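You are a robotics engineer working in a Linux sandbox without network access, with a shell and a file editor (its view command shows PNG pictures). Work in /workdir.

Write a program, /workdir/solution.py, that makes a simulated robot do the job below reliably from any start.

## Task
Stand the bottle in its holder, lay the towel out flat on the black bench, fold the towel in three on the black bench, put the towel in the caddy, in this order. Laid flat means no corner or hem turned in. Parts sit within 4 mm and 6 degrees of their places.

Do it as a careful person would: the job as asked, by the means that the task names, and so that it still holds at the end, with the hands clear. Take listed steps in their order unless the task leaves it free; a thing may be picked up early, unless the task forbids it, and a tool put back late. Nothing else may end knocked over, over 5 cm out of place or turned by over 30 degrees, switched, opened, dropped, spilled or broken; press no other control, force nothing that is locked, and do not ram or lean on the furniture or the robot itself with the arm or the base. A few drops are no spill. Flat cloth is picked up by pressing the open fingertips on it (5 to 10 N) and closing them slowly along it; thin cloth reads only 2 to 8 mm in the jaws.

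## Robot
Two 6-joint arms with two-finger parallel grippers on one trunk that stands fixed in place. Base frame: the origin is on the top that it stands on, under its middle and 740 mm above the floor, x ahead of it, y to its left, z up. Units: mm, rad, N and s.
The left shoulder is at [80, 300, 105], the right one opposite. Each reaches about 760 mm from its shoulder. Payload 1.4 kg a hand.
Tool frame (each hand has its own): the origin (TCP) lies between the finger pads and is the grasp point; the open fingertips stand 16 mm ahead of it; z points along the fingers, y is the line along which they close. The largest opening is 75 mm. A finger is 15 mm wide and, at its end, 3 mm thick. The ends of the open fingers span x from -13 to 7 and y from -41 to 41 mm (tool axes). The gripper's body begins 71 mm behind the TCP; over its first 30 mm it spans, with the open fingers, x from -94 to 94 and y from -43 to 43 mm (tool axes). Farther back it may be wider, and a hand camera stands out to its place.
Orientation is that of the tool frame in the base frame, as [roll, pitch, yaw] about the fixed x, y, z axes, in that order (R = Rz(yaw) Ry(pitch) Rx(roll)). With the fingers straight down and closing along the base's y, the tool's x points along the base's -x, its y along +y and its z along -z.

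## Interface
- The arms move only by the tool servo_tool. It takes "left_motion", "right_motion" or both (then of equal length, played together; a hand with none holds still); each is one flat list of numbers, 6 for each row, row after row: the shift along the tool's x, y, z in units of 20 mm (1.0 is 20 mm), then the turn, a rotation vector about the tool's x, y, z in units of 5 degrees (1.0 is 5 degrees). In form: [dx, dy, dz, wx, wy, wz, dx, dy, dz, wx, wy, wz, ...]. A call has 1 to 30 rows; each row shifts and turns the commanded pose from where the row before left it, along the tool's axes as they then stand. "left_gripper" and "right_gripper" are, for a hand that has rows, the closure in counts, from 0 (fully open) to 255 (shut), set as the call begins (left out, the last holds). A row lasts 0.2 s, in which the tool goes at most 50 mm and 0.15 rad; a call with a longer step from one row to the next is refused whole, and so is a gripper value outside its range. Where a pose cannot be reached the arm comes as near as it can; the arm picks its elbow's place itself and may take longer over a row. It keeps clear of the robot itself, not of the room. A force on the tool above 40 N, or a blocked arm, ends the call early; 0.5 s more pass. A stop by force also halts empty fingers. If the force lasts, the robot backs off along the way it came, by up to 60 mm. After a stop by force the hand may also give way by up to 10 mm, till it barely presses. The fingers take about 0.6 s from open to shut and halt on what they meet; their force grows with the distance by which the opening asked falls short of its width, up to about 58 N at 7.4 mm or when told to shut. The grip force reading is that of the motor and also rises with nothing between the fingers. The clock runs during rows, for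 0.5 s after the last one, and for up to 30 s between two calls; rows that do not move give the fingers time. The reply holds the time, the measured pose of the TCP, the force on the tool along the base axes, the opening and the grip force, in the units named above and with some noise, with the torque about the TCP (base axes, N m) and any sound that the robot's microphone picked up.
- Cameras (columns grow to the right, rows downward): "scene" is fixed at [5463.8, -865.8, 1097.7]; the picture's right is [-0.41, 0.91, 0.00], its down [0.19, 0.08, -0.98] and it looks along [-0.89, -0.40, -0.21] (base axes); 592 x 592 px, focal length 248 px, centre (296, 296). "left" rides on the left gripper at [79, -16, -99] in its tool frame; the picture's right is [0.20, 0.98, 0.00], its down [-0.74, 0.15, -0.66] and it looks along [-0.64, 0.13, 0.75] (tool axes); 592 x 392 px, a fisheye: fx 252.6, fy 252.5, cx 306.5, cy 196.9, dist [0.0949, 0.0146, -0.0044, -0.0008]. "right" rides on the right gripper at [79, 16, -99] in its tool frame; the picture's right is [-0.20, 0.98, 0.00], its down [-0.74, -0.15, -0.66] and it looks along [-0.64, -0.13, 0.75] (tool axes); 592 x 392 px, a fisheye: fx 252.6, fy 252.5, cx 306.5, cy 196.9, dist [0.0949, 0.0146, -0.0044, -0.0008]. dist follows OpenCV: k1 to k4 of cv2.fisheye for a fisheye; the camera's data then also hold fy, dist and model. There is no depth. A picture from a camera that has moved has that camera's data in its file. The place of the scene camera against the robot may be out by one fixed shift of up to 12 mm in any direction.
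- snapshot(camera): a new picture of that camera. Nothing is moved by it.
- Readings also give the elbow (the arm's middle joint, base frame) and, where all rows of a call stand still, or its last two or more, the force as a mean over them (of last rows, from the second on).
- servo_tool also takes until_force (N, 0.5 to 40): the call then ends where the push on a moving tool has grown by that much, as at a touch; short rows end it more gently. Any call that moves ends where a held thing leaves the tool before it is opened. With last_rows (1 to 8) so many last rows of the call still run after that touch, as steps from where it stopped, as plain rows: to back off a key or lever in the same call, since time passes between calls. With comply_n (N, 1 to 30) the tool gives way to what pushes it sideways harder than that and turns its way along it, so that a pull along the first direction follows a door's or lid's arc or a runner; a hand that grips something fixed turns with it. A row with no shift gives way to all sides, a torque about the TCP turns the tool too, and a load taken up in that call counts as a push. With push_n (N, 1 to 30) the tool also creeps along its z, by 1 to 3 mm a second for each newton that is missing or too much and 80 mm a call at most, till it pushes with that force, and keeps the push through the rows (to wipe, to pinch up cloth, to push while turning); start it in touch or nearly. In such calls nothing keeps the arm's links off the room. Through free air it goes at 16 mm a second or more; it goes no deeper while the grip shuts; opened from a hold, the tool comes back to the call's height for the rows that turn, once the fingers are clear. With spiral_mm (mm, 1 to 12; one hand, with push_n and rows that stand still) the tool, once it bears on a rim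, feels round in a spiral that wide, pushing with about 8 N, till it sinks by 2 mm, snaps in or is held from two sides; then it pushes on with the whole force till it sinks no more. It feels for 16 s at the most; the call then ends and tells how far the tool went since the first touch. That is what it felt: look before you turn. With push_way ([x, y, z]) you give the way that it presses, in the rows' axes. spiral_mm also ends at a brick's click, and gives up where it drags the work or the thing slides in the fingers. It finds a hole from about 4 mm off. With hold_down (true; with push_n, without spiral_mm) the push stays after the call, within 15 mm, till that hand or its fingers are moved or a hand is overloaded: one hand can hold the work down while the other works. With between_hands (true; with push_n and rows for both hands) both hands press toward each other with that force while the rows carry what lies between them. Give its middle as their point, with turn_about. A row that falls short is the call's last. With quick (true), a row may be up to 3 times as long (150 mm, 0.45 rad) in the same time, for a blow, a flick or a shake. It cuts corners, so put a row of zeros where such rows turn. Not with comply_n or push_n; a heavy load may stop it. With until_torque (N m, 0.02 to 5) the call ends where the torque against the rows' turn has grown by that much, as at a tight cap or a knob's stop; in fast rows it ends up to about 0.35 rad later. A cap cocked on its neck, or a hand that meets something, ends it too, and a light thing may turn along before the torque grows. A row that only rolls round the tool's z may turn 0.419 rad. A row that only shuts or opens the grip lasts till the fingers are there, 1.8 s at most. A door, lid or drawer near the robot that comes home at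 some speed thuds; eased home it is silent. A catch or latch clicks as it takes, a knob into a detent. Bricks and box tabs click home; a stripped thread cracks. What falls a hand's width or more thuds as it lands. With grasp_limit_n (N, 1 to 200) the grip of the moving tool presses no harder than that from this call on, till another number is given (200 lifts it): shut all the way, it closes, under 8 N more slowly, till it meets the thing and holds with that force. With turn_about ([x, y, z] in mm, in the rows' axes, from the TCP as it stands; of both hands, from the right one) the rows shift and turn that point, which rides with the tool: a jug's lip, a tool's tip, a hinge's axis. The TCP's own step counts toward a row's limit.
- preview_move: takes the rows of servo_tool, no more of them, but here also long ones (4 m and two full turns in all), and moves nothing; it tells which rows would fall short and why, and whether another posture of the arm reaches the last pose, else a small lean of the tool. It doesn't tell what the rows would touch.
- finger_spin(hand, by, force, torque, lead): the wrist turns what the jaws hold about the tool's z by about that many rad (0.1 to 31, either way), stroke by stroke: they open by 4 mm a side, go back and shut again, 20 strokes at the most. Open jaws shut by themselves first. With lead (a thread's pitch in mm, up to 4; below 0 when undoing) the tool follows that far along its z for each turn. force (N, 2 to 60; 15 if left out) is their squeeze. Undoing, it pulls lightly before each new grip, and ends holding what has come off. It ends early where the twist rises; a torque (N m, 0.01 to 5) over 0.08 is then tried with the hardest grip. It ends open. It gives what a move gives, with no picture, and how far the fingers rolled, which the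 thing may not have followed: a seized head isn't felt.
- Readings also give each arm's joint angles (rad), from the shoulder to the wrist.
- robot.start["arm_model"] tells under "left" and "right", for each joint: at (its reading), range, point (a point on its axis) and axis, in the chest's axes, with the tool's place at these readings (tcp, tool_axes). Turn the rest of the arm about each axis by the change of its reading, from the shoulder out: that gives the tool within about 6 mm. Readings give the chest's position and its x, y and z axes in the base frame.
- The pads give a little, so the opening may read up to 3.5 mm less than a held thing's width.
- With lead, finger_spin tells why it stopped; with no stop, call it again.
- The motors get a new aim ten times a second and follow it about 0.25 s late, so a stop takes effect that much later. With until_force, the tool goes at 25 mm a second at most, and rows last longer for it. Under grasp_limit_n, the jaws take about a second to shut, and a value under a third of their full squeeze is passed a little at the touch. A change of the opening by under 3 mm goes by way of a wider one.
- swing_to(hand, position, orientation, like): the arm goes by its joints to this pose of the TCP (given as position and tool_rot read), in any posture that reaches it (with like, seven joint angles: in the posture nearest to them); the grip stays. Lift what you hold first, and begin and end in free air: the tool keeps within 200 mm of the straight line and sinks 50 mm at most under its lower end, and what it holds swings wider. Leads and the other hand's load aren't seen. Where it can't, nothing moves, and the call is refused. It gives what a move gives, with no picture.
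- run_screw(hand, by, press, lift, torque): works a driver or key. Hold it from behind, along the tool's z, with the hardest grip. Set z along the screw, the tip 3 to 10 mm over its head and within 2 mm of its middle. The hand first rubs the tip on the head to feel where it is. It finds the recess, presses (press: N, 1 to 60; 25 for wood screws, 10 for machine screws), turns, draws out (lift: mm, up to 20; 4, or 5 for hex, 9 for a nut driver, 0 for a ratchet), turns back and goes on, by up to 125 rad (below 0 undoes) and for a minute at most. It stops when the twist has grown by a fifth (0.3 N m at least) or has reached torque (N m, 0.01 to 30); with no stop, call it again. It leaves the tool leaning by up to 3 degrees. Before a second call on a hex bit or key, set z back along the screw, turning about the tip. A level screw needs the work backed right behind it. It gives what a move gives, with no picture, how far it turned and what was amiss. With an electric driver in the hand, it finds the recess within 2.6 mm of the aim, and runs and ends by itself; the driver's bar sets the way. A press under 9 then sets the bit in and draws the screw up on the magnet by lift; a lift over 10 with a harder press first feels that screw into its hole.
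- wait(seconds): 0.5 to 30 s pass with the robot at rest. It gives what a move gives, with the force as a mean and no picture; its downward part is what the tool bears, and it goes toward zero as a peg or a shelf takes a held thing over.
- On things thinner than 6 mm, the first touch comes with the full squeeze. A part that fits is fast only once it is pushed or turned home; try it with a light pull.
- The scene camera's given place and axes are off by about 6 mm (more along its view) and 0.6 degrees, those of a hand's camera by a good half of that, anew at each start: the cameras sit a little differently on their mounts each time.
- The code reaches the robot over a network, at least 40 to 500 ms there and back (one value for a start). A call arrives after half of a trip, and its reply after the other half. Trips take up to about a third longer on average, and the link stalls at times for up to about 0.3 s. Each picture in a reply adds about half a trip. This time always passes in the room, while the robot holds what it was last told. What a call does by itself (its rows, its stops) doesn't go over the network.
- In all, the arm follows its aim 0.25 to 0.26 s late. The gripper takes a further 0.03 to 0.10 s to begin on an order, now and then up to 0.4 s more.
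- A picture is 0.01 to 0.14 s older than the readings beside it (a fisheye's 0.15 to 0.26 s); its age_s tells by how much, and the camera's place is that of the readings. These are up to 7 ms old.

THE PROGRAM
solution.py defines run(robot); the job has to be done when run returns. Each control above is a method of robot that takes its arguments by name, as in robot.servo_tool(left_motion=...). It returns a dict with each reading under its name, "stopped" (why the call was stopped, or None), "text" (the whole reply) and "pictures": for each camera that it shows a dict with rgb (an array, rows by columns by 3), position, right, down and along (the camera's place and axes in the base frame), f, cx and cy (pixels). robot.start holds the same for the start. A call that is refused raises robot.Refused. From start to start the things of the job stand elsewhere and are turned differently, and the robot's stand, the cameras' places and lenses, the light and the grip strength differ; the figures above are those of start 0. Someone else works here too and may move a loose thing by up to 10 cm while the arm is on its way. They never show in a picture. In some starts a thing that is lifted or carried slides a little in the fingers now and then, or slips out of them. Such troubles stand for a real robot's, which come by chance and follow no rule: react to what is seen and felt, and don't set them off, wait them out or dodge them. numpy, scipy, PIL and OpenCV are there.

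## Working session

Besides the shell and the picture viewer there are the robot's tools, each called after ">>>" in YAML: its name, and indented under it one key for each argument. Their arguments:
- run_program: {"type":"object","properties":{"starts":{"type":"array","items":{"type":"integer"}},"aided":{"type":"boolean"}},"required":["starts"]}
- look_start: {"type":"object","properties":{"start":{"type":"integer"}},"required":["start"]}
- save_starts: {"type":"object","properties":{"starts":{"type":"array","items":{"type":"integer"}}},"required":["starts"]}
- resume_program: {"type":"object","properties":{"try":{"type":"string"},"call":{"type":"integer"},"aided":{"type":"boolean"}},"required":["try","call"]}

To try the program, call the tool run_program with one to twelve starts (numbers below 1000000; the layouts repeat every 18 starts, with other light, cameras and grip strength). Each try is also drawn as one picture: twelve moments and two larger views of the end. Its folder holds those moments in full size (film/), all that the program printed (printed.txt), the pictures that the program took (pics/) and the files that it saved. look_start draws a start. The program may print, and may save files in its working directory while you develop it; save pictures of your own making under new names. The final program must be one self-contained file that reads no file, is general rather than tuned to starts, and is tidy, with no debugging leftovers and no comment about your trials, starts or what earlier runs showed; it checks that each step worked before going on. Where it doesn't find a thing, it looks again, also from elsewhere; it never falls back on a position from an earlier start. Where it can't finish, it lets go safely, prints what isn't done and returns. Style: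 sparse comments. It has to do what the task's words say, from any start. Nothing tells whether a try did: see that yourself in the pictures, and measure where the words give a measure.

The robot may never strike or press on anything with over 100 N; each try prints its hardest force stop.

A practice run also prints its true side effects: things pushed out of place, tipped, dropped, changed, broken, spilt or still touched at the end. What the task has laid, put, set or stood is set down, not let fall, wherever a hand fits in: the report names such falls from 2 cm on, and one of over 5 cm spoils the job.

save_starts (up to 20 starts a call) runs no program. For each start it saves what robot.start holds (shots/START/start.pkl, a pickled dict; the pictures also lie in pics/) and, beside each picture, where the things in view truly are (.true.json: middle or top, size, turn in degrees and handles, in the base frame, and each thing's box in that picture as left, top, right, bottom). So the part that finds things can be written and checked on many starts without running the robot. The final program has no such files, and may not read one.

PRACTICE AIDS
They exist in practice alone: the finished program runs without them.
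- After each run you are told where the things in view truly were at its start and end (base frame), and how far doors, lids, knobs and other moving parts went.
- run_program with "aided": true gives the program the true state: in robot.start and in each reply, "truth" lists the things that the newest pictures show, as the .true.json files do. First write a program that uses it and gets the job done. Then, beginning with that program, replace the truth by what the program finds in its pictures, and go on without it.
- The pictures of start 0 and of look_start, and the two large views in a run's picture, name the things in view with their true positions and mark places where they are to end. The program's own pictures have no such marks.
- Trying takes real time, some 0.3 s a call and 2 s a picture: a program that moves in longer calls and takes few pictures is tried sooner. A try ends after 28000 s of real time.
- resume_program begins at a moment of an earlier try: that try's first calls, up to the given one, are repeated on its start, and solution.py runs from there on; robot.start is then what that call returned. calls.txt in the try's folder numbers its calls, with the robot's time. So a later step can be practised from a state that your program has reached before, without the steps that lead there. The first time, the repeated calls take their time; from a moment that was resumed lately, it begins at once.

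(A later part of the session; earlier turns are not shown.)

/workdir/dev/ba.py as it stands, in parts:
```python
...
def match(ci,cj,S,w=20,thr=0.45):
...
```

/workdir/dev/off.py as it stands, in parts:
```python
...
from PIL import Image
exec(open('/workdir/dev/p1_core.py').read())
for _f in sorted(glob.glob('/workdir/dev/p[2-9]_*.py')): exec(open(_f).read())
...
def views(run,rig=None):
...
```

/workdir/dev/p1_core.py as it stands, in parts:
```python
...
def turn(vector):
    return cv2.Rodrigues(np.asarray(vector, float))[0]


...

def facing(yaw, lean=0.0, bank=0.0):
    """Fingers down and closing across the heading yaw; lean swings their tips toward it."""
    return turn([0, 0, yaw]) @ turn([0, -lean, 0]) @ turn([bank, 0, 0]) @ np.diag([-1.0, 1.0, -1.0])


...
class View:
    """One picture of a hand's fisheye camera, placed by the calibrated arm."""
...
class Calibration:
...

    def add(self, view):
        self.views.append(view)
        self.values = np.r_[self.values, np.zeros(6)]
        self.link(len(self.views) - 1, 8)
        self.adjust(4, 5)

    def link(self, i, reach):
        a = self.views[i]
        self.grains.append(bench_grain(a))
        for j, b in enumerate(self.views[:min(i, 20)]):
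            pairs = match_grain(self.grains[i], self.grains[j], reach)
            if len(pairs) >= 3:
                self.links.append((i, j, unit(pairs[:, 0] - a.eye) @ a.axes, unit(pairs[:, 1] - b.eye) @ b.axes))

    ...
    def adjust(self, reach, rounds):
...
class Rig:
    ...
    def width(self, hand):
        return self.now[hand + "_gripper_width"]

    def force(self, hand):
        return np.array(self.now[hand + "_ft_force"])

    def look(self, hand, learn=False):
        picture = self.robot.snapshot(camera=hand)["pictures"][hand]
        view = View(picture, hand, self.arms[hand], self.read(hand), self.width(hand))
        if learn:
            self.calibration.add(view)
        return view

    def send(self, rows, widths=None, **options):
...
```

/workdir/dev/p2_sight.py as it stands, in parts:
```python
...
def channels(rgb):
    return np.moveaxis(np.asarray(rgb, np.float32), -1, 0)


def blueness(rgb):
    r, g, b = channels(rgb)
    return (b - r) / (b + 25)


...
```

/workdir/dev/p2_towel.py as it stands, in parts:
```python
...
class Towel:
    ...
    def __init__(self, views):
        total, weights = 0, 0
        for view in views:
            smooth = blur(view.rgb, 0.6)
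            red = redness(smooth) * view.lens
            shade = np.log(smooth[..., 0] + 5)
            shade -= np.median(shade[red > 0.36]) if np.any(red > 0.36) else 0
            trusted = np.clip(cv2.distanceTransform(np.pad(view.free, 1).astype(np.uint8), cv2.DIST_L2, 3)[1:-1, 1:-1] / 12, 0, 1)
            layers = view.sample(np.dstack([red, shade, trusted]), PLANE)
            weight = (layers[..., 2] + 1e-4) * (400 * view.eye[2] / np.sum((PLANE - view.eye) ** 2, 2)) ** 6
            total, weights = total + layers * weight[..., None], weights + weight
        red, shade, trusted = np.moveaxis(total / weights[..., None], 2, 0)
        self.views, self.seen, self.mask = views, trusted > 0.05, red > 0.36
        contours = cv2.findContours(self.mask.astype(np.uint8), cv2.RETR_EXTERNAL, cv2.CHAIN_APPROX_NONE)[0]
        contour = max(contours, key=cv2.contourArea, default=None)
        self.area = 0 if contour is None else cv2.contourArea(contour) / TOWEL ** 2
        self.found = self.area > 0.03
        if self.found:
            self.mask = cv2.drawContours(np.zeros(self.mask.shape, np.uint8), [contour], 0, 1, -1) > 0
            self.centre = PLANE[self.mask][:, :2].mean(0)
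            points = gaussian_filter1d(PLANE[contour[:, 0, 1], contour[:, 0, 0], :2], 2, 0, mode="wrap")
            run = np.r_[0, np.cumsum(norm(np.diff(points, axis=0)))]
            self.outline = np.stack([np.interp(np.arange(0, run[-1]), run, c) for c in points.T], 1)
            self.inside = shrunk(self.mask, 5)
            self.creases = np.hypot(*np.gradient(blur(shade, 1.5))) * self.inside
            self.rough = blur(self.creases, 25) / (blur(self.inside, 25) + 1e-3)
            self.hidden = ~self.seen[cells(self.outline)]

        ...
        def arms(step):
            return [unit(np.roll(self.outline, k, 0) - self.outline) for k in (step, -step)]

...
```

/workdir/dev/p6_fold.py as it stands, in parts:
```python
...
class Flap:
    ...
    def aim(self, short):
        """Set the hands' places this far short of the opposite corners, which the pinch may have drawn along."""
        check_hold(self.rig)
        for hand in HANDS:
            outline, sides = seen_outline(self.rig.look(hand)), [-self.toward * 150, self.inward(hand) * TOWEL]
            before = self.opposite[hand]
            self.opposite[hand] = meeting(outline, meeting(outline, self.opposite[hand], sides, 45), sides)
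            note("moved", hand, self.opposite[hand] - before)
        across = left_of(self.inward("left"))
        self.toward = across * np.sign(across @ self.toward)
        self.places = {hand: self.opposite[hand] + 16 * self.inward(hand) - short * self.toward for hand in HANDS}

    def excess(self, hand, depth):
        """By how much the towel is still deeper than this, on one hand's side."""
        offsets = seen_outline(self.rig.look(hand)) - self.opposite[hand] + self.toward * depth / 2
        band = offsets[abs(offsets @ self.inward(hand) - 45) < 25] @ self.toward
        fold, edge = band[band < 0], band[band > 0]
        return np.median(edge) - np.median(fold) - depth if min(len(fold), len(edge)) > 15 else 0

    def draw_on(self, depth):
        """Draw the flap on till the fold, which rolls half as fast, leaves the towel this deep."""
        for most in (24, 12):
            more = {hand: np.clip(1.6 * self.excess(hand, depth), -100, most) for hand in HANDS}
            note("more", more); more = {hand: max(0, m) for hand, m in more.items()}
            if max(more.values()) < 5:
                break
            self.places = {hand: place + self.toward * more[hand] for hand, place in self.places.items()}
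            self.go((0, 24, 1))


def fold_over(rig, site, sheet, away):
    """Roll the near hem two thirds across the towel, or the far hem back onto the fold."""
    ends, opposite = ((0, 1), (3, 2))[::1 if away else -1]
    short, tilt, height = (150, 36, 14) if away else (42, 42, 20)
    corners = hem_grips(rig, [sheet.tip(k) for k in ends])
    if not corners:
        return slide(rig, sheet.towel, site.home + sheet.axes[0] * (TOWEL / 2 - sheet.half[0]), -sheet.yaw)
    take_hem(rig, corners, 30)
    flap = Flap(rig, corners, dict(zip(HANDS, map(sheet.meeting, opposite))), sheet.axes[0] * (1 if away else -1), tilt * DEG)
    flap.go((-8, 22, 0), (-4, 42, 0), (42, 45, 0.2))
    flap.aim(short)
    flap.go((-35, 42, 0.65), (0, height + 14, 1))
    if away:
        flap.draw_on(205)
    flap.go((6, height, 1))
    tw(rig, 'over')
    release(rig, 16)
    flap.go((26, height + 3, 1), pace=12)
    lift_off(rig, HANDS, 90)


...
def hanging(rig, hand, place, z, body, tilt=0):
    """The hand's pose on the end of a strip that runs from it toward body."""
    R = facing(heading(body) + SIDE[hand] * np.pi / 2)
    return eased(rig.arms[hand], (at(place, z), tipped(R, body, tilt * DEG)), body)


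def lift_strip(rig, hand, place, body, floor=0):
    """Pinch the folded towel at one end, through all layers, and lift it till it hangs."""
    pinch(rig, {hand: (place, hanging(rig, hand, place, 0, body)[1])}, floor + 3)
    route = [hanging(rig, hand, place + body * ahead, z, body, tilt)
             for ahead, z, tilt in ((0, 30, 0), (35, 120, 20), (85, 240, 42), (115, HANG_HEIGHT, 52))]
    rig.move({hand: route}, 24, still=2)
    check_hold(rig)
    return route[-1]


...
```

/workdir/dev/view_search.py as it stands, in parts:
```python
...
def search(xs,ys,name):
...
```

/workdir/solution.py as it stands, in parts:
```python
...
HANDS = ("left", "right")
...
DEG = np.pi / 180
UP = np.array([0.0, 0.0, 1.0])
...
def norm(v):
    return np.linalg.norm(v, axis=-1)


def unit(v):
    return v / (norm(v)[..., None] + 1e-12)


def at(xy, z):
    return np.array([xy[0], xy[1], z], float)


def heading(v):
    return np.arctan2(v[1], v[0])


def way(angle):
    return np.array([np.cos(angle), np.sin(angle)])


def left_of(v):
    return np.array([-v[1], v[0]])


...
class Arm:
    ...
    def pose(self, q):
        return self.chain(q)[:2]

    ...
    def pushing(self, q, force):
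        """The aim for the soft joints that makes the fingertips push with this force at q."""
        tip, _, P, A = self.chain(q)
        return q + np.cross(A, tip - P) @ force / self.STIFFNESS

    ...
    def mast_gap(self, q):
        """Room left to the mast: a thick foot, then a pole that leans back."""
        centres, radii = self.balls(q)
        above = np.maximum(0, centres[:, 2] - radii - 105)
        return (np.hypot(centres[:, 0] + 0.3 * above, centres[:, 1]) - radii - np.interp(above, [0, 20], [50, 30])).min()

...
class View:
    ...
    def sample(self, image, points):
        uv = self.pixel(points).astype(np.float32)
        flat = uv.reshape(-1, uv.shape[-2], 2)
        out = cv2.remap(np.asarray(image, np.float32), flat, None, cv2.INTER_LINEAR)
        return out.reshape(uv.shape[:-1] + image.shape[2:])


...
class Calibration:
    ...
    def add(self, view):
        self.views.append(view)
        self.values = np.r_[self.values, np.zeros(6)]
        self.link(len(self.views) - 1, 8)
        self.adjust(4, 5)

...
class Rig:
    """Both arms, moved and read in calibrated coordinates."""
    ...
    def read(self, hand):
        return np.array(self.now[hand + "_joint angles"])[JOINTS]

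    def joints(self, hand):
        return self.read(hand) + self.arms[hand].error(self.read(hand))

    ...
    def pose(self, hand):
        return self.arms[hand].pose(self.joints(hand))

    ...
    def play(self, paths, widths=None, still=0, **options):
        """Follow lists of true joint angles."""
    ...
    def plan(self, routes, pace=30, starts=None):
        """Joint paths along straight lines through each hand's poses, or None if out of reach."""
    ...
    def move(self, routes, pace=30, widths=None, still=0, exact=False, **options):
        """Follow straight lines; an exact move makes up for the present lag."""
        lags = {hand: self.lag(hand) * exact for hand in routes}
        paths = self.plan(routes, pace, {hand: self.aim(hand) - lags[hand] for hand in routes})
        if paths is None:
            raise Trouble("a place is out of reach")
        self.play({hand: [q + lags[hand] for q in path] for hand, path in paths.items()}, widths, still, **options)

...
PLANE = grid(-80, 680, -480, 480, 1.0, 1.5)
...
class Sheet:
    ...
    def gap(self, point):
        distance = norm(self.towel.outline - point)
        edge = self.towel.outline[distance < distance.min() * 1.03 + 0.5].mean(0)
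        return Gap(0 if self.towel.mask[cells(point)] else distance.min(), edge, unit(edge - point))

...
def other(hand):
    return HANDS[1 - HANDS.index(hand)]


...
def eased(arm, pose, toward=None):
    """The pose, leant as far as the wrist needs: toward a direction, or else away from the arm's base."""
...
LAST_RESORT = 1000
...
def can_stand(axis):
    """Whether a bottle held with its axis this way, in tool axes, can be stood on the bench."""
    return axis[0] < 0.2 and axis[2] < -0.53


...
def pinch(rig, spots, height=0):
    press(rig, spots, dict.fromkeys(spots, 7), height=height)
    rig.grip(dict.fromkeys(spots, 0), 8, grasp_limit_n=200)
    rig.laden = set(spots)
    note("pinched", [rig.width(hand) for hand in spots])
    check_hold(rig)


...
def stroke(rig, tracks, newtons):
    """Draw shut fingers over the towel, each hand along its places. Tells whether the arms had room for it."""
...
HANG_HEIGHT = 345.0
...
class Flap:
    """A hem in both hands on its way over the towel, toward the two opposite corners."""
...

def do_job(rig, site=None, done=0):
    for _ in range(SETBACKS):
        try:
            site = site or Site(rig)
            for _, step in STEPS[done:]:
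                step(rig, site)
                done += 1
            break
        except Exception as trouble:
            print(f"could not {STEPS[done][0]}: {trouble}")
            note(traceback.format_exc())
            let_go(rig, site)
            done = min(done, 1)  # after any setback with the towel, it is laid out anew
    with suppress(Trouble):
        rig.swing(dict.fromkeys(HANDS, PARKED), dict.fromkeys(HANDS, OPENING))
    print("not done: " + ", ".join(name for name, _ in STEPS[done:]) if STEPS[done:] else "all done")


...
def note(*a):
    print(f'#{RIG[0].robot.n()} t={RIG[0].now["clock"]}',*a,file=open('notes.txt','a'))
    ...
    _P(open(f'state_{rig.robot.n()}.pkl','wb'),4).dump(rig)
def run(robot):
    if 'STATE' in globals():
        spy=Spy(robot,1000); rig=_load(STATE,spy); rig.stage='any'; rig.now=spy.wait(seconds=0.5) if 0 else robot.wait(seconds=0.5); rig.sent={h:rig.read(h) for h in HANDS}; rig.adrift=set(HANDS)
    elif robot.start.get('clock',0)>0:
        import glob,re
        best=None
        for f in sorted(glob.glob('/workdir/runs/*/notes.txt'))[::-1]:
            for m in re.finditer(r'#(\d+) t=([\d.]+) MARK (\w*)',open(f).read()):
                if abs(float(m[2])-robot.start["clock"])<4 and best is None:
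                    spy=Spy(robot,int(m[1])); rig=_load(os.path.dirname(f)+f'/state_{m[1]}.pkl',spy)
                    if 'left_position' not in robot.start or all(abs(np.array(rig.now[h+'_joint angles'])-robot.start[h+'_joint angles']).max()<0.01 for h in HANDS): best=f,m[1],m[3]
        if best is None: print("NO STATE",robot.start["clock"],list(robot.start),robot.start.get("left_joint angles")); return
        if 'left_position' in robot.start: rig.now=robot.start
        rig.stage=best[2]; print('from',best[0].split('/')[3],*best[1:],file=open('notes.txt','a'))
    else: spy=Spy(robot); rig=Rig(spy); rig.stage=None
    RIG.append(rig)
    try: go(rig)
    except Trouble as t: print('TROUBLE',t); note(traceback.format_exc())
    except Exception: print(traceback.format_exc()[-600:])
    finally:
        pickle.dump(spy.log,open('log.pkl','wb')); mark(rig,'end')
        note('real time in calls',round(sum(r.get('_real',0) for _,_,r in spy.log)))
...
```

```bash
cd /workdir/dev; cp -r /workdir/dev /workdir/dev_backup_1850 2>/dev/null
python3 - <<'E'
import re
s=open('p6_fold.py').read()
s=s.replace("""    pinch(rig, {hand: (place, hanging(rig, hand, place, 0, body)[1])}, floor + 3)
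""","""    pinch(rig, {hand: (place, hanging(rig, hand, place, 0, body, 8)[1])}, floor + 1)
""").replace("((0, 30, 0), (35, 120, 20)","((0, 30, 8), (35, 120, 20)")
s=s.replace("""            more = {hand: np.clip(1.6 * self.excess(hand, depth), -100, most) for hand in HANDS}
            note("more", more); more = {hand: max(0, m) for hand, m in more.items()}
""","""            more = {hand: np.clip(1.6 * self.excess(hand, depth), 0, most) for hand in HANDS}
            note("more", more)
""")
s=s.replace("""            before = self.opposite[hand]
""","").replace("""            note("moved", hand, self.opposite[hand] - before)
""","")
s=s.replace("(150, 36, 14) if away else (42, 42, 20)","(152, 36, 14) if away else (39, 42, 20)").replace("draw_on(205)","draw_on(207)")
open('p6_fold.py','w').write(s)
E
cat > final.py <<'E'
import re,glob
src=''.join(open(f).read() for f in sorted(glob.glob('/workdir/dev/p[1-9]_*.py')))
src=''.join(l for l in src.splitlines(True) if not re.match(r'\s*(note|tw|mark)\(',l))
src=src.replace('''def do_job(rig, site=None, done=0):
''','''def run(robot):
    rig, site, done = Rig(robot), None, 0
''')
assert not re.search(r'\b(note|tw|mark|thing)\(|traceback',src)
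open('/workdir/solution.py','w').write(src)
E
python3 final.py; python3 -m py_compile ../solution.py; wc ../solution.py; python3 -m pyflakes ../solution.py 2>&1 | head; awk 'length>130' ../solution.py; 
python3 - <<'E'
import ast,re
src=open('/workdir/solution.py').read()
t=ast.parse(src)
names=set()
for n in ast.walk(t):
    if isinstance(n,(ast.FunctionDef,ast.ClassDef)): names.add(n.name)
    if isinstance(n,ast.Name) and isinstance(n.ctx,ast.Store): names.add(n.id)
    if isinstance(n,ast.Attribute) and isinstance(n.ctx,ast.Store): names.add(n.attr)
for k in sorted(names):
    if len(re.findall(r'\b'+k+r'\b',src))<2: print('unused',k)
for f in ast.walk(t):
    if isinstance(f,ast.FunctionDef):
        st={n.id for n in ast.walk(f) if isinstance(n,ast.Name) and isinstance(n.ctx,ast.Store)}|{a.arg for a in f.args.args}
        ld={n.id for n in ast.walk(f) if isinstance(n,ast.Name) and isinstance(n.ctx,ast.Load)}
        if st-ld-{'_','self'}: print(f.name,st-ld-{'_','self'})
at_st={n.attr for n in ast.walk(t) if isinstance(n,ast.Attribute) and isinstance(n.ctx,ast.Store)}
at_ld={n.attr for n in ast.walk(t) if isinstance(n,ast.Attribute) and isinstance(n.ctx,ast.Load)}
print(at_st-at_ld)
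E
grep -n "learn\|\.add(" ../solution.py; grep -n "\.force(" ../solution.py
```

```text
 1987 11393 90810 ../solution.py
python3.13: No module named pyflakes
            back = eased(arm, (at(site.home, HANG_HEIGHT), turn(UP * (heading(site.home - arm.base) - heading(place - arm.base))) @ R))
blueness {'g'}
flatten {'sheet'}
set()
402:    def look(self, hand, learn=False):
405:        if learn:
406:            self.calibration.add(view)
```

```bash
cd /workdir/dev
python3 - <<'E'
s=open('p1_core.py').read()
def rep(a,b):
    global s
    assert s.count(a)==1,a
    s=s.replace(a,b)
rep('''    def force(self, hand):
        return np.array(self.now[hand + "_ft_force"])

    def look(self, hand, learn=False):
        picture = self.robot.snapshot(camera=hand)["pictures"][hand]
        view = View(picture, hand, self.arms[hand], self.read(hand), self.width(hand))
        if learn:
            self.calibration.add(view)
        return view
''','''    def look(self, hand):
        picture = self.robot.snapshot(camera=hand)["pictures"][hand]
        return View(picture, hand, self.arms[hand], self.read(hand), self.width(hand))
''')
rep('''    def add(self, view):
        self.views.append(view)
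        self.values = np.r_[self.values, np.zeros(6)]
        self.link(len(self.views) - 1, 8)
        self.adjust(4, 5)

''','')
rep("self.views[:min(i, 20)]","self.views[:i]")
rep('''def facing(yaw, lean=0.0, bank=0.0):''','''def facing(yaw, lean=0.0):''')
rep(" @ turn([bank, 0, 0])","")
open('p1_core.py','w').write(s)
s=open('p2_towel.py').read()
rep("self.views, self.seen, self.mask = views, trusted > 0.05, red > 0.36","self.seen, self.mask = trusted > 0.05, red > 0.36")
open('p2_towel.py','w').write(s)
s=open('p2_sight.py').read()
rep('''    r, g, b = channels(rgb)
    return (b - r)''','''    r, _, b = channels(rgb)
    return (b - r)''')
open('p2_sight.py','w').write(s)
E
grep -n "facing(" p[1-9]*.py | cut -c1-170; grep -n "towel\.views\|close\.views" p*.py *.py | head; python3 final.py; awk 'length>120 {print NR": "$0}' ../solution.py
```

```text
p1_core.py:65:def facing(yaw, lean=0.0):
p3_bottle.py:82:    R = facing(grip.yaw, grip.lean)
p4_cloth.py:101:            R = facing(yaw + swerve * DEG, leant * DEG)
p4_cloth.py:172:        R = eased(arm, (at(max(places, key=lambda p: norm(p - arm.base)), 18), facing(yaw, lean * DEG)))[1]
p5_flat.py:10:    return {hand: (np.array([x, SIDE[hand] * half, z]), facing(-SIDE[hand] * 90 * DEG, lean * DEG)) for hand in HANDS}
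p6_fold.py:128:    R = facing(heading(body) + SIDE[hand] * np.pi / 2)
79:     BULK = np.array([(0, side * y, z, r) for side in (-1, 1) for y, z, r in ((40, -5, 8), (48, -55, 20), (50, -100, 35))]
145:         return (np.hypot(centres[:, 0] + 0.3 * above, centres[:, 1]) - radii - np.interp(above, [0, 20], [50, 30])).min()
620:     RINGS = np.array([(z, r, a * DEG, into) for z, r, into in ((62.5, 21, 1), (69.3, 21, -1), (92, 11.3, 1), (0.7, 19, 0))
831:         stretch = offsets[(along > within + 10) & (along < min(within + 65, norm(side) - 20)) & (abs(offsets @ normal) < within)]
847:             trusted = np.clip(cv2.distanceTransform(np.pad(view.free, 1).astype(np.uint8), cv2.DIST_L2, 3)[1:-1, 1:-1] / 12, 0, 1)
898:                     square = (0.5 - 0.5 * min(unit(span) @ a[2] + 0.4, 1)) * (0.5 + 0.5 * max(unit(span) @ b[2] - 0.4, -1))
928:             return np.mean(sound / (1 + (out / (2.5 * blunt)) ** 2) - np.maximum(0, out - 2) / 5 - 8 * poses[:, 3:] ** 2, 1)
1087:                 options.append((cost + 3 * max(0, 50 - gap) + LAST_RESORT * (not can_stand(bottle.axis @ R)), grip, route))
1231:     for yaw in sorted(radial + np.array([-90, 90]) * DEG, key=lambda yaw: left_of(way(yaw)) @ -rig.pose(hand)[1][:2, 1]):
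1369:     along = down and rig.plan({hand: [(at(aims[hand] + shift, height - 1), R) for shift in (strokes[hand] if strokes else [0])]
1373:     rig.play({hand: down[hand] + [rig.arms[hand].pushing(q, -UP * newtons[hand]) for q in down[hand][-1:] * 2 + along[hand]]
1413:             back = eased(arm, (at(site.home, HANG_HEIGHT), turn(UP * (heading(site.home - arm.base) - heading(place - arm.base))) @ R))
1417:         places = {hand: np.clip(point[:2], [190, -190], [min(site.front - 170, 330), 190]) for hand, (point, _) in poses.items()}
1445:             if all(q is not None for q in joints) and norm(place - arm.base) > 160 + leant and arm.mast_gap(joints[0]) > 8:
1583:                 if stroke(rig, {hand: [start, rim - into * 25], other(hand): [held, held]}, {hand: 1.5, other(hand): 7}):
1673:         return sum(norm(gap.edge - sheet.centre - place) < 50 and gap.depth > 0.7 * before for place, before in self.treated)
1684:         """The (remedy, fault) to try next; (None, None) if the towel is flat, and no remedy if it has to be laid anew."""
1793:     flap = Flap(rig, corners, dict(zip(HANDS, map(sheet.meeting, opposite))), sheet.axes[0] * (1 if away else -1), tilt * DEG)
```

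```bash
cd /workdir/dev
python3 - <<'E'
import glob
files={f:open(f).read() for f in glob.glob('p[1-9]_*.py')}
def rep(a,b):
    hits=[f for f in files if a in files[f]]
    assert len(hits)==1 and files[hits[0]].count(a)==1,a
    files[hits[0]]=files[hits[0]].replace(a,b)
rep('''    BULK = np.array([(0, side * y, z, r) for side in (-1, 1) for y, z, r in ((40, -5, 8), (48, -55, 20), (50, -100, 35))]
                    + [(79, 0, -115, 30)])  # balls round the open hand, from the fingertips in tool axes
''','''    # Balls round the open hand as (x, y, z, radius), from the fingertips in tool axes.
    BULK = np.array([(0, side * y, z, r) for side in (-1, 1)
                     for y, z, r in ((40, -5, 8), (48, -55, 20), (50, -100, 35))] + [(79, 0, -115, 30)])
''')
rep('''        return (np.hypot(centres[:, 0] + 0.3 * above, centres[:, 1]) - radii - np.interp(above, [0, 20], [50, 30])).min()
''','''        mast = np.interp(above, [0, 20], [50, 30])
        return (np.hypot(centres[:, 0] + 0.3 * above, centres[:, 1]) - radii - mast).min()
''')
rep('''    RINGS = np.array([(z, r, a * DEG, into) for z, r, into in ((62.5, 21, 1), (69.3, 21, -1), (92, 11.3, 1), (0.7, 19, 0))
''','''    RINGS = np.array([(z, r, a * DEG, into)
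                      for z, r, into in ((62.5, 21, 1), (69.3, 21, -1), (92, 11.3, 1), (0.7, 19, 0))
''')
rep('''        stretch = offsets[(along > within + 10) & (along < min(within + 65, norm(side) - 20)) & (abs(offsets @ normal) < within)]
''','''        last = min(within + 65, norm(side) - 20)
        stretch = offsets[(along > within + 10) & (along < last) & (abs(offsets @ normal) < within)]
''')
rep('''            trusted = np.clip(cv2.distanceTransform(np.pad(view.free, 1).astype(np.uint8), cv2.DIST_L2, 3)[1:-1, 1:-1] / 12, 0, 1)
            layers = view.sample(np.dstack([red, shade, trusted]), PLANE)
''','''            margin = cv2.distanceTransform(np.pad(view.free, 1).astype(np.uint8), cv2.DIST_L2, 3)[1:-1, 1:-1]
            layers = view.sample(np.dstack([red, shade, np.clip(margin / 12, 0, 1)]), PLANE)
''')
rep('''                    square = (0.5 - 0.5 * min(unit(span) @ a[2] + 0.4, 1)) * (0.5 + 0.5 * max(unit(span) @ b[2] - 0.4, -1))
                    facing_out = unit(span)[::-1] * [1, -1] @ smoother
''','''                    along = unit(span)
                    square = (0.5 - 0.5 * min(along @ a[2] + 0.4, 1)) * (0.5 + 0.5 * max(along @ b[2] - 0.4, -1))
                    facing_out = -left_of(along) @ smoother
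''')
rep('''            return np.mean(sound / (1 + (out / (2.5 * blunt)) ** 2) - np.maximum(0, out - 2) / 5 - 8 * poses[:, 3:] ** 2, 1)
''','''            fits = sound / (1 + (out / (2.5 * blunt)) ** 2) - np.maximum(0, out - 2) / 5
            return fits.mean(1) - 8 * poses[:, 3] ** 2
''')
rep('''                options.append((cost + 3 * max(0, 50 - gap) + LAST_RESORT * (not can_stand(bottle.axis @ R)), grip, route))
''','''                cost += 3 * max(0, 50 - gap) + LAST_RESORT * (not can_stand(bottle.axis @ R))
                options.append((cost, grip, route))
''')
rep('''    for yaw in sorted(radial + np.array([-90, 90]) * DEG, key=lambda yaw: left_of(way(yaw)) @ -rig.pose(hand)[1][:2, 1]):
''','''    closing = rig.pose(hand)[1][:2, 1]
    for yaw in sorted(radial + np.array([-90, 90]) * DEG, key=lambda yaw: -left_of(way(yaw)) @ closing):
''')
rep('''    along = down and rig.plan({hand: [(at(aims[hand] + shift, height - 1), R) for shift in (strokes[hand] if strokes else [0])]
''','''    strokes = strokes or dict.fromkeys(spots, [0])
    along = down and rig.plan({hand: [(at(aims[hand] + shift, height - 1), R) for shift in strokes[hand]]
''')
rep('''    rig.play({hand: down[hand] + [rig.arms[hand].pushing(q, -UP * newtons[hand]) for q in down[hand][-1:] * 2 + along[hand]]
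              for hand in spots}, still=1)
''','''    pressed = {hand: [rig.arms[hand].pushing(q, -UP * newtons[hand]) for q in down[hand][-1:] * 2 + along[hand]]
               for hand in spots}
    rig.play({hand: down[hand] + pressed[hand] for hand in spots}, still=1)
''')
rep('''            back = eased(arm, (at(site.home, HANG_HEIGHT), turn(UP * (heading(site.home - arm.base) - heading(place - arm.base))) @ R))
''','''            sweep = heading(site.home - arm.base) - heading(place - arm.base)
            back = eased(arm, (at(site.home, HANG_HEIGHT), turn(UP * sweep) @ R))
''')
rep('''        places = {hand: np.clip(point[:2], [190, -190], [min(site.front - 170, 330), 190]) for hand, (point, _) in poses.items()}
        rig.move({hand: [eased(rig.arms[hand], (at(places[hand], 25), R))] for hand, (_, R) in poses.items()}, 24)
''','''        bounds = [190, -190], [min(site.front - 170, 330), 190]
        rig.move({hand: [eased(rig.arms[hand], (at(np.clip(point[:2], *bounds), 25), R))]
                  for hand, (point, R) in poses.items()}, 24)
''')
rep('''            if all(q is not None for q in joints) and norm(place - arm.base) > 160 + leant and arm.mast_gap(joints[0]) > 8:
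''','''            reached = all(q is not None for q in joints) and norm(place - arm.base) > 160 + leant
            if reached and arm.mast_gap(joints[0]) > 8:
''')
rep('''                if stroke(rig, {hand: [start, rim - into * 25], other(hand): [held, held]}, {hand: 1.5, other(hand): 7}):
''','''                tracks = {hand: [start, rim - into * 25], other(hand): [held, held]}
                if stroke(rig, tracks, {hand: 1.5, other(hand): 7}):
''')
rep('''        return sum(norm(gap.edge - sheet.centre - place) < 50 and gap.depth > 0.7 * before for place, before in self.treated)
''','''        return sum(norm(gap.edge - sheet.centre - place) < 50 and gap.depth > 0.7 * before
                   for place, before in self.treated)
''')
rep('''"""The (remedy, fault) to try next; (None, None) if the towel is flat, and no remedy if it has to be laid anew."""''','''"""The next (remedy, fault): no fault if the towel is flat, no remedy if it has to be laid anew."""''')
rep('''    flap = Flap(rig, corners, dict(zip(HANDS, map(sheet.meeting, opposite))), sheet.axes[0] * (1 if away else -1), tilt * DEG)
''','''    toward = sheet.axes[0] * (1 if away else -1)
    flap = Flap(rig, corners, dict(zip(HANDS, map(sheet.meeting, opposite))), toward, tilt * DEG)
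''')
for f,s in files.items(): open(f,'w').write(s)
E
python3 final.py; python3 -m py_compile ../solution.py; awk 'length>120 {print NR": "$0}' ../solution.py; tail -30 ../solution.py; head -12 ../solution.py
```

```text
            lay_in(rig, site, caddy, pose, *see_tail(rig, site, body))
        except Trouble as trouble:
            print("stowing:", trouble)
            let_go(rig, site)
    raise Trouble("the towel does not lie folded in the caddy")


# ---------------------------------------------------------------- the job

STEPS = [("stand the bottle in its holder", stand_bottle), ("lay the towel out flat", lay_flat),
         ("fold the towel in three", fold_in_three), ("put the towel in the caddy", stow)]
SETBACKS = 4


def run(robot):
    rig, site, done = Rig(robot), None, 0
    for _ in range(SETBACKS):
        try:
            site = site or Site(rig)
            for _, step in STEPS[done:]:
                step(rig, site)
                done += 1
            break
        except Exception as trouble:
            print(f"could not {STEPS[done][0]}: {trouble}")
            let_go(rig, site)
            done = min(done, 1)  # after any setback with the towel, it is laid out anew
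    with suppress(Trouble):
        rig.swing(dict.fromkeys(HANDS, PARKED), dict.fromkeys(HANDS, OPENING))
    print("not done: " + ", ".join(name for name, _ in STEPS[done:]) if STEPS[done:] else "all done")
from collections import namedtuple
from contextlib import suppress

import cv2
import numpy as np
from scipy.ndimage import gaussian_filter1d, maximum_filter1d

HANDS = ("left", "right")
SIDE = {"left": 1.0, "right": -1.0}
JOINTS = [0, 1, 3, 4, 5, 6]
DEG = np.pi / 180
UP = np.array([0.0, 0.0, 1.0])
```

>>> run_program:
  starts: [100,101,102,103,104,105,106,107,108,109,110,111]
  aided: false

```text
start 100: the program ran to its end; ended at 1050 s after 442 calls; force stops 0; side effects: none; picture: runs/075_start100/film.png
truly, at the start (base frame, mm): towel middle [262.0, 47.0, 19.0], its own corners [[283.0, 6.0, 5.0], [338.0, 62.0, 1.0], [159.0, 78.0, 1.0], [157.0, -60.0, 1.0]], 33% lying open; black bench top [125.0, 300.0, 0.0], turned 90.0 degrees; caddy top [265.0, 600.0, 4.0], turned 90.0 degrees; caddy middle [265.0, 630.0, 21.0], turned 90.0 degrees
truly, at the end (base frame, mm): lens cleaner bottle middle [305.0, 709.0, 57.0], turned -129.0 degrees; towel middle [276.0, 621.0, 11.0], its own corners [[127.0, 645.0, 12.0], [415.0, 659.0, 16.0], [419.0, 569.0, 18.0], [145.0, 568.0, 39.0]], 36% lying open; black bench top [125.0, 300.0, 0.0], turned 90.0 degrees; caddy top [265.0, 600.0, 4.0], turned 90.0 degrees; caddy middle [265.0, 630.0, 21.0], turned 90.0 degrees
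stowing: the towel has come unfolded
could not put the towel in the caddy: the towel does not lie folded in the caddy
all done

start 101: the program ran to its end; ended at 845 s after 375 calls; force stops 1, the hardest at 40 N; side effects: none; picture: runs/075_start101/film.png
truly, at the start (base frame, mm): towel middle [300.0, 84.0, 14.0], its own corners [[340.0, 62.0, 1.0], [380.0, 117.0, 1.0], [195.0, 112.0, 1.0], [205.0, -46.0, 1.0]], 36% lying open; caddy top [265.0, 600.0, 4.0], turned 90.0 degrees; caddy middle [265.0, 630.0, 21.0], turned 90.0 degrees
truly, at the end (base frame, mm): lens cleaner bottle middle [305.0, 707.0, 57.0], turned -16.0 degrees; towel middle [270.0, 611.0, 17.0], its own corners [[133.0, 634.0, 8.0], [128.0, 547.0, 13.0], [326.0, 570.0, 5.0], [388.0, 601.0, 44.0]], 30% lying open; black bench top [125.0, 300.0, 0.0], turned 90.0 degrees; caddy top [265.0, 599.0, 4.0], turned 90.0 degrees
laying the towel out: the towel is not in the fingers
laying the towel out: a move was stopped (stopped in row 4 (left hand): the force on the tool passed its limit at 40 N (the readings are from after the stop); the commanded pose is now the measured one)
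laying the towel out: the towel's corner is not where it was
laying the towel out: the towel's corner is not where it was
laying the towel out: the towel's corner is not where it was
laying the towel out: a move was stopped (out of reach)
all done

start 102: the program ran to its end; ended at 475 s after 242 calls; force stops 0; side effects: none; picture: runs/075_start102/film.png
truly, at the start (base frame, mm): towel middle [307.0, 32.0, 16.0], its own corners [[383.0, -1.0, 1.0], [369.0, 74.0, 1.0], [154.0, 51.0, 2.0], [284.0, -107.0, 1.0]], 35% lying open; black bench top [125.0, 300.0, 0.0], turned 90.0 degrees; caddy top [265.0, 600.0, 4.0], turned 90.0 degrees; caddy middle [265.0, 630.0, 21.0], turned 90.0 degrees
truly, at the end (base frame, mm): lens cleaner bottle middle [304.0, 708.0, 57.0], turned 124.0 degrees; towel middle [269.0, 597.0, 9.0], its own corners [[426.0, 631.0, 5.0], [137.0, 634.0, 12.0], [138.0, 564.0, 16.0], [408.0, 569.0, 26.0]], 35% lying open; black bench top [125.0, 300.0, 0.0], turned 90.0 degrees; caddy top [265.0, 600.0, 4.0], turned 90.0 degrees
all done

start 103: the program ran to its end; ended at 387 s after 196 calls; force stops 0; side effects: none; picture: runs/075_start103/film.png
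truly, at the start (base frame, mm): towel middle [373.0, 45.0, 13.0], its own corners [[397.0, -24.0, 1.0], [461.0, 27.0, 1.0], [272.0, 104.0, 1.0], [260.0, -50.0, 1.0]], 38% lying open; black bench top [175.0, 300.0, 0.0], turned 90.0 degrees; caddy top [315.0, 600.0, 4.0], turned 90.0 degrees; caddy middle [315.0, 630.0, 21.0], turned 90.0 degrees
truly, at the end (base frame, mm): lens cleaner bottle middle [355.0, 708.0, 57.0], turned -115.0 degrees; towel middle [320.0, 622.0, 11.0], its own corners [[468.0, 643.0, 21.0], [190.0, 621.0, 11.0], [172.0, 565.0, 17.0], [465.0, 585.0, 6.0]], 34% lying open; black bench top [175.0, 300.0, 0.0], turned 90.0 degrees; caddy top [315.0, 600.0, 4.0], turned 90.0 degrees; caddy middle [315.0, 630.0, 21.0], turned 90.0 degrees
all done

start 104: the program ran to its end; ended at 431 s after 205 calls; force stops 0; side effects: none; picture: runs/075_start104/film.png
truly, at the start (base frame, mm): towel middle [289.0, 92.0, 12.0], its own corners [[315.0, 66.0, 1.0], [377.0, 107.0, 1.0], [184.0, 121.0, 1.0], [214.0, -36.0, 1.0]], 41% lying open; black bench top [125.0, 300.0, 0.0], turned 90.0 degrees; caddy top [265.0, 600.0, 4.0], turned 90.0 degrees; caddy middle [265.0, 630.0, 21.0], turned 90.0 degrees
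truly, at the end (base frame, mm): lens cleaner bottle middle [305.0, 709.0, 57.0], turned 108.0 degrees; towel middle [263.0, 613.0, 15.0], its own corners [[121.0, 646.0, 10.0], [123.0, 575.0, 18.0], [347.0, 541.0, 5.0], [384.0, 596.0, 20.0]], 34% lying open; black bench top [125.0, 300.0, 0.0], turned 90.0 degrees; caddy top [265.0, 600.0, 4.0], turned 90.0 degrees; caddy middle [265.0, 630.0, 21.0], turned 90.0 degrees
laying the towel out: an edge of the towel is out of reach
laying the towel out: an edge of the towel is out of reach
all done

start 105: the program ran to its end; ended at 577 s after 300 calls; force stops 0; side effects: none; picture: runs/075_start105/film.png
truly, at the start (base frame, mm): lens cleaner bottle middle [230.0, -159.0, 53.0], turned -171.0 degrees; towel middle [292.0, -13.0, 14.0], its own corners [[322.0, -58.0, 8.0], [373.0, -3.0, 1.0], [187.0, 24.0, 1.0], [182.0, -121.0, 1.0]], 37% lying open; black bench top [125.0, 300.0, 0.0], turned 90.0 degrees; caddy top [265.0, 600.0, 4.0], turned 90.0 degrees; caddy middle [265.0, 630.0, 21.0], turned 90.0 degrees
truly, at the end (base frame, mm): lens cleaner bottle middle [304.0, 708.0, 57.0], turned -40.0 degrees; towel middle [300.0, 2.0, 2.0], its own corners [[455.0, -137.0, 3.0], [429.0, 153.0, 7.0], [153.0, 137.0, 11.0], [163.0, -150.0, 1.0]], 98% lying open; black bench top [125.0, 300.0, 0.0], turned 90.0 degrees; caddy middle [265.0, 630.0, 21.0], turned 90.0 degrees
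could not fold the towel in three: the towel is not neatly folded
folding: the towel is not in the fingers
could not fold the towel in three: the towel is not neatly folded
folding: the towel is not in the fingers
could not fold the towel in three: the towel is not neatly folded
folding: the towel is not in the fingers
could not fold the towel in three: the towel is not neatly folded
not done: lay the towel out flat, fold the towel in three, put the towel in the caddy

start 106: the program ran to its end; ended at 401 s after 203 calls; force stops 0; side effects: none; picture: runs/075_start106/film.png
truly, at the start (base frame, mm): towel middle [335.0, 38.0, 15.0], its own corners [[373.0, 24.0, 4.0], [407.0, 93.0, 1.0], [232.0, 58.0, 1.0], [259.0, -45.0, 1.0]], 32% lying open; black bench top [125.0, 300.0, 0.0], turned 90.0 degrees; caddy top [265.0, 600.0, 4.0], turned 90.0 degrees; caddy middle [265.0, 630.0, 21.0], turned 90.0 degrees
truly, at the end (base frame, mm): lens cleaner bottle middle [305.0, 708.0, 57.0], turned 70.0 degrees; towel middle [270.0, 620.0, 12.0], its own corners [[130.0, 644.0, 17.0], [133.0, 559.0, 5.0], [396.0, 546.0, 18.0], [412.0, 645.0, 8.0]], 39% lying open; black bench top [125.0, 300.0, 0.0], turned 90.0 degrees; caddy top [265.0, 599.0, 4.0], turned 90.0 degrees
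standing the bottle: a move was stopped (stopped in row 9 (right hand): the held thing left the tool; the commanded pose is now the measured one)
all done

start 107: the program ran to its end; ended at 536 s after 273 calls; force stops 0; side effects: none; picture: runs/075_start107/film.png
truly, at the start (base frame, mm): towel middle [336.0, 73.0, 14.0], its own corners [[371.0, 32.0, 4.0], [415.0, 89.0, 1.0], [233.0, 126.0, 1.0], [231.0, -27.0, 1.0]], 36% lying open; black bench top [125.0, 300.0, 0.0], turned 90.0 degrees; caddy top [265.0, 600.0, 4.0], turned 90.0 degrees; caddy middle [265.0, 630.0, 21.0], turned 90.0 degrees
truly, at the end (base frame, mm): lens cleaner bottle middle [304.0, 708.0, 57.0], turned 27.0 degrees; towel middle [257.0, 614.0, 9.0], its own corners [[420.0, 643.0, 6.0], [124.0, 640.0, 20.0], [114.0, 572.0, 17.0], [398.0, 578.0, 10.0]], 35% lying open; black bench top [125.0, 300.0, 0.0], turned 90.0 degrees; caddy top [265.0, 600.0, 4.0], turned 90.0 degrees; caddy middle [265.0, 630.0, 21.0], turned 90.0 degrees
laying the towel out: an edge of the towel is out of reach
laying the towel out: a move was stopped (out of reach)
all done

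start 108: the program ran to its end; ended at 342 s after 179 calls; force stops 0; side effects: none; picture: runs/075_start108/film.png
truly, at the start (base frame, mm): towel middle [386.0, -12.0, 12.0], its own corners [[404.0, -58.0, 2.0], [459.0, -6.0, 1.0], [274.0, 15.0, 1.0], [295.0, -132.0, 1.0]], 36% lying open; black bench top [175.0, 300.0, 0.0], turned 90.0 degrees; caddy top [315.0, 600.0, 4.0], turned 90.0 degrees; caddy middle [315.0, 630.0, 21.0], turned 90.0 degrees
truly, at the end (base frame, mm): lens cleaner bottle middle [354.0, 709.0, 57.0], turned -63.0 degrees; towel middle [310.0, 606.0, 8.0], its own corners [[458.0, 651.0, 14.0], [171.0, 632.0, 12.0], [177.0, 559.0, 27.0], [458.0, 583.0, 21.0]], 35% lying open; black bench top [175.0, 300.0, 0.0], turned 90.0 degrees; caddy top [315.0, 600.0, 4.0], turned 90.0 degrees; caddy middle [315.0, 630.0, 21.0], turned 90.0 degrees
all done

start 109: the program ran to its end; ended at 481 s after 254 calls; force stops 0; side effects: none; picture: runs/075_start109/film.png
truly, at the start (base frame, mm): towel middle [292.0, -38.0, 18.0], its own corners [[319.0, -73.0, 4.0], [369.0, -13.0, 1.0], [189.0, 4.0, 1.0], [198.0, -153.0, 1.0]], 30% lying open; black bench top [125.0, 200.0, 0.0], turned 90.0 degrees; caddy top [265.0, 500.0, 4.0], turned 90.0 degrees; caddy middle [265.0, 530.0, 21.0], turned 90.0 degrees
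truly, at the end (base frame, mm): lens cleaner bottle middle [304.0, 607.0, 57.0], turned -164.0 degrees; towel middle [269.0, 515.0, 8.0], its own corners [[423.0, 557.0, 9.0], [141.0, 538.0, 6.0], [123.0, 458.0, 24.0], [401.0, 482.0, 32.0]], 35% lying open; black bench top [125.0, 200.0, 0.0], turned 90.0 degrees; caddy top [265.0, 499.0, 4.0], turned 90.0 degrees; caddy middle [265.0, 530.0, 21.0], turned 90.0 degrees
standing the bottle: a move was stopped (stopped in row 4 (right hand): the held thing left the tool; the commanded pose is now the measured one)
all done

start 110: the program ran to its end; ended at 2832 s after 1164 calls; force stops 0; side effects: none; picture: runs/075_start110/film.png
truly, at the start (base frame, mm): lens cleaner bottle middle [423.0, 70.0, 53.0], turned 75.0 degrees; towel middle [119.0, -116.0, 14.0], its own corners [[84.0, -51.0, 1.0], [49.0, -119.0, 1.0], [236.0, -140.0, 1.0], [206.0, -3.0, 1.0]], 35% lying open; black bench top [275.0, -300.0, 0.0], turned -90.0 degrees; caddy top [135.0, -600.0, 4.0], turned -90.0 degrees; caddy middle [135.0, -630.0, 21.0], turned -90.0 degrees
truly, at the end (base frame, mm): lens cleaner bottle middle [94.0, -709.0, 57.0], turned -58.0 degrees; towel middle [140.0, -621.0, 10.0], its own corners [[-9.0, -554.0, 22.0], [272.0, -572.0, 13.0], [284.0, -667.0, 37.0], [-1.0, -629.0, 15.0]], 38% lying open
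laying the towel out: the towel clings to the fingers
letting go: a place is out of reach
letting go: a place is out of reach
laying the towel out: the towel's corner is not where it was
laying the towel out: the towel's corner is not where it was
laying the towel out: the towel's corner is not where it was
laying the towel out: the towel's corner is not where it was
laying the towel out: the towel's corner is not where it was
laying the towel out: the towel's corner is not where it was
laying the towel out: the towel's corner is not where it was
laying the towel out: the towel's corner is not where it was
laying the towel out: the towel's corner is not where it was
laying the towel out: the towel's corner is not where it was
laying the towel out: the towel's corner is not where it was
laying the towel out: the towel's corner is not where it was
laying the towel out: the towel's corner is not where it was
laying the towel out: the towel's corner is not where it was
laying the towel out: the towel's corner is not where it was
laying the towel out: the towel's corner is not where it was
laying the towel out: the towel's corner is not where it was
laying the towel out: the towel's corner is not where it was
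laying the towel out: the towel's corner is not where it was
laying the towel out: the towel's corner is not where it was
laying the towel out: the towel's corner is not where it was
laying the towel out: the towel's corner is not where it was
could not lay the towel out flat: the towel does not lie flat
laying the towel out: the towel's corner is not where it was
laying the towel out: the towel's corner is not where it was
laying the towel out: the towel's corner is not where it was
laying the towel out: the towel's corner is not where it was
laying the towel out: the towel's corner is not where it was
laying the towel out: the towel's corner is not where it was
laying the towel out: the towel's corner is not where it was
laying the towel out: a move was stopped (out of reach)
laying the towel out: an edge of the towel is out of reach
laying the towel out: an edge of the towel is out of reach
all done

start 111: the program ran to its end; ended at 484 s after 250 calls; force stops 0; side effects: none; picture: runs/075_start111/film.png
truly, at the start (base frame, mm): lens cleaner bottle middle [107.0, -145.0, 53.0], turned -100.0 degrees; towel middle [292.0, -21.0, 15.0], its own corners [[326.0, -70.0, 3.0], [370.0, -13.0, 1.0], [182.0, 22.0, 1.0], [166.0, -104.0, 1.0]], 35% lying open; black bench top [75.0, 250.0, 0.0], turned 90.0 degrees; caddy top [215.0, 550.0, 4.0], turned 90.0 degrees; caddy middle [215.0, 580.0, 21.0], turned 90.0 degrees
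truly, at the end (base frame, mm): lens cleaner bottle middle [255.0, 658.0, 57.0], turned 57.0 degrees; towel middle [218.0, 563.0, 8.0], its own corners [[363.0, 518.0, 17.0], [75.0, 500.0, 10.0], [72.0, 586.0, 8.0], [354.0, 600.0, 25.0]], 35% lying open; black bench top [75.0, 250.0, 0.0], turned 90.0 degrees; caddy top [215.0, 550.0, 4.0], turned 90.0 degrees; caddy middle [215.0, 580.0, 21.0], turned 90.0 degrees
laying the towel out: an edge of the towel is out of reach
all done
```

```bash
cd /workdir/runs; ls 075_start105; ls 075_start105/pics | head -30; ls 075_start105/pics | wc -l; sed -n 1,30p 075_start105/calls.txt | cut -c1-250; cat 075_start105/pics/$(ls 075_start105/pics | grep json | tail -1); cat ../dev/bay.py ../dev/folds.py ../dev/seq.py
```

```text
calls.txt
film
film.png
pics
printed.txt
solution.py
000_left.json
000_left.png
000_right.json
000_right.png
000_scene.json
000_scene.png
006_left.json
006_left.png
007_right.json
007_right.png
009_left.json
009_left.png
010_right.json
010_right.png
013_left.json
013_left.png
014_right.json
014_right.png
017_left.json
017_left.png
018_right.json
018_right.png
020_left.json
020_left.png
021_right.json
021_right.png
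025_left.json
025_left.png
026_right.json
026_right.png
162
1 0.8 s swing_to
2 1.5 s swing_to
3 3.1 s servo_tool
4 6.7 s servo_tool
5 6.7 s snapshot
6 6.8 s snapshot
7 10.4 s servo_tool
8 10.4 s snapshot
9 10.5 s snapshot
10 16.5 s servo_tool
11 16.5 s snapshot
12 16.6 s snapshot
13 22.6 s servo_tool
14 22.6 s snapshot
15 22.7 s snapshot
16 26.3 s servo_tool
17 26.4 s snapshot
18 26.4 s snapshot
19 33.1 s servo_tool
20 34.3 s servo_tool
21 34.3 s snapshot
22 34.4 s snapshot
23 38.8 s servo_tool
24 46.6 s servo_tool
25 46.6 s preview_move
26 50.4 s servo_tool
27 50.5 s snapshot
28 52.1 s servo_tool
29 52.1 s snapshot
30 53.5 s servo_tool
{"position": [300.0, -261.7, 527.1], "right": [0.5055, -0.7382, 0.4468], "down": [-0.7877, -0.6061, -0.1103], "along": [0.3521, -0.2962, -0.8879], "f": 252.6, "cx": 306.5, "cy": 196.9, "fy": 252.5, "dist": [0.0949, 0.0146, -0.0044, -0.0008], "model": "fisheye", "age_s": 0.241}# bay.py RUN cols: the last view of the caddy from above
from off import *
ims=[]
for run in runs(sys.argv[1]):
    txt=open(rdir(run)+'/notes.txt').read()
    if 'MARK bay' not in txt: continue
    V=views(run); 
    v=[v for v in V if abs(v.read-OVER_SIDE)[1:].max()<0.1][-1]
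    c=Caddy(v,standing_bottle(v,FLOOR).foot[:2])
    G=grid(c.bay[0]-190,c.bay[0]+190,c.bay[1]-110,c.bay[1]+110,0.66,10)
    im=np.ascontiguousarray(np.swapaxes(v.sample(v.rgb,G),0,1)[::-1]).clip(0,255).astype(np.uint8)
    ims.append(label(im,run))
save(tile(ims,int(sys.argv[2])))
from off import *
import re
# folds.py times cols RUN... : the towel after a fold
ims=[]; seen=set()
for run in [r for a in sys.argv[3:] for r in runs(a)]:
    txt=open(rdir(run)+'/notes.txt').read()
    for m in re.finditer(r'#(\d+) t=\S+ MARK look\n#\d+ t=\S+ folded ([%s]) (\d+) (\S+)'%sys.argv[1],txt):
        c=int(m[1]); o=load(run,c,light=True).site.views; T=Towel(o)
        if T.area>0.8: continue
        h=140 if m[2]=='1' else 85
        im,px=fused(o,T.centre[0]-h,T.centre[0]+h,-190,190,0.8,1.5)
        ims.append(label(im,f'{run} #{c} {m[3]} {m[4]}'))
save(tile(ims,int(sys.argv[2])))
# seq.py step cols RUN_startN[:slice] ... : every look with the action that followed
from off import *
import re
ims=[]
for run in sys.argv[3:]:
    run,_,rng=run.partition(':'); txt=open(rdir(run)+'/notes.txt').read()
    acts={int(m[1]):m[2] for m in re.finditer(r'#(\d+) t=\S+ (?:ACT )?((?<=ACT ).*|DONE)',txt)}
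    calls=[int(m[1]) for m in re.finditer(r'#(\d+) t=\S+ MARK look',txt)]
    for c in eval(f'calls[{rng or ":"}]'):
        try: o=load(run,c,light=True).site.views
        except Exception as e: print(run,c,e); continue
        T=Towel(o); im,px=fused(o,90,490,-200,200,float(sys.argv[1]))
        if 0.28<T.area<0.75 and acts.get(c,'').split()[:1] in (['fold'],['stow'],[]):
            S=Sheet(T,T.area*TOWEL); cv2.polylines(im,[np.array([px(c) for c in S.corners])],True,(0,200,0),1); cv2.putText(im,f'{T.area*TOWEL:.0f} m{S.misfit:.0f}',px(S.centre+[0,30]),0,0.45,(255,255,0))
        elif T.area>0.6:
            S=Sheet(T); cv2.polylines(im,[np.array([px(c) for c in S.corners])],True,(0,200,0),1); done=[]
            for d,e,w in S.faults():
                if d>4 and all(norm(e-q)>70 for q in done): done.append(e); cv2.putText(im,f'{d:.0f}',px(e+unit(S.centre-e)*35+[0,8]),0,0.45,(255,255,0))
        ims.append(label(im,f"{run.split('start')[1]} #{c} "+' '.join(acts.get(c,'').split()[:2])))
save(tile(ims,int(sys.argv[2])))
```

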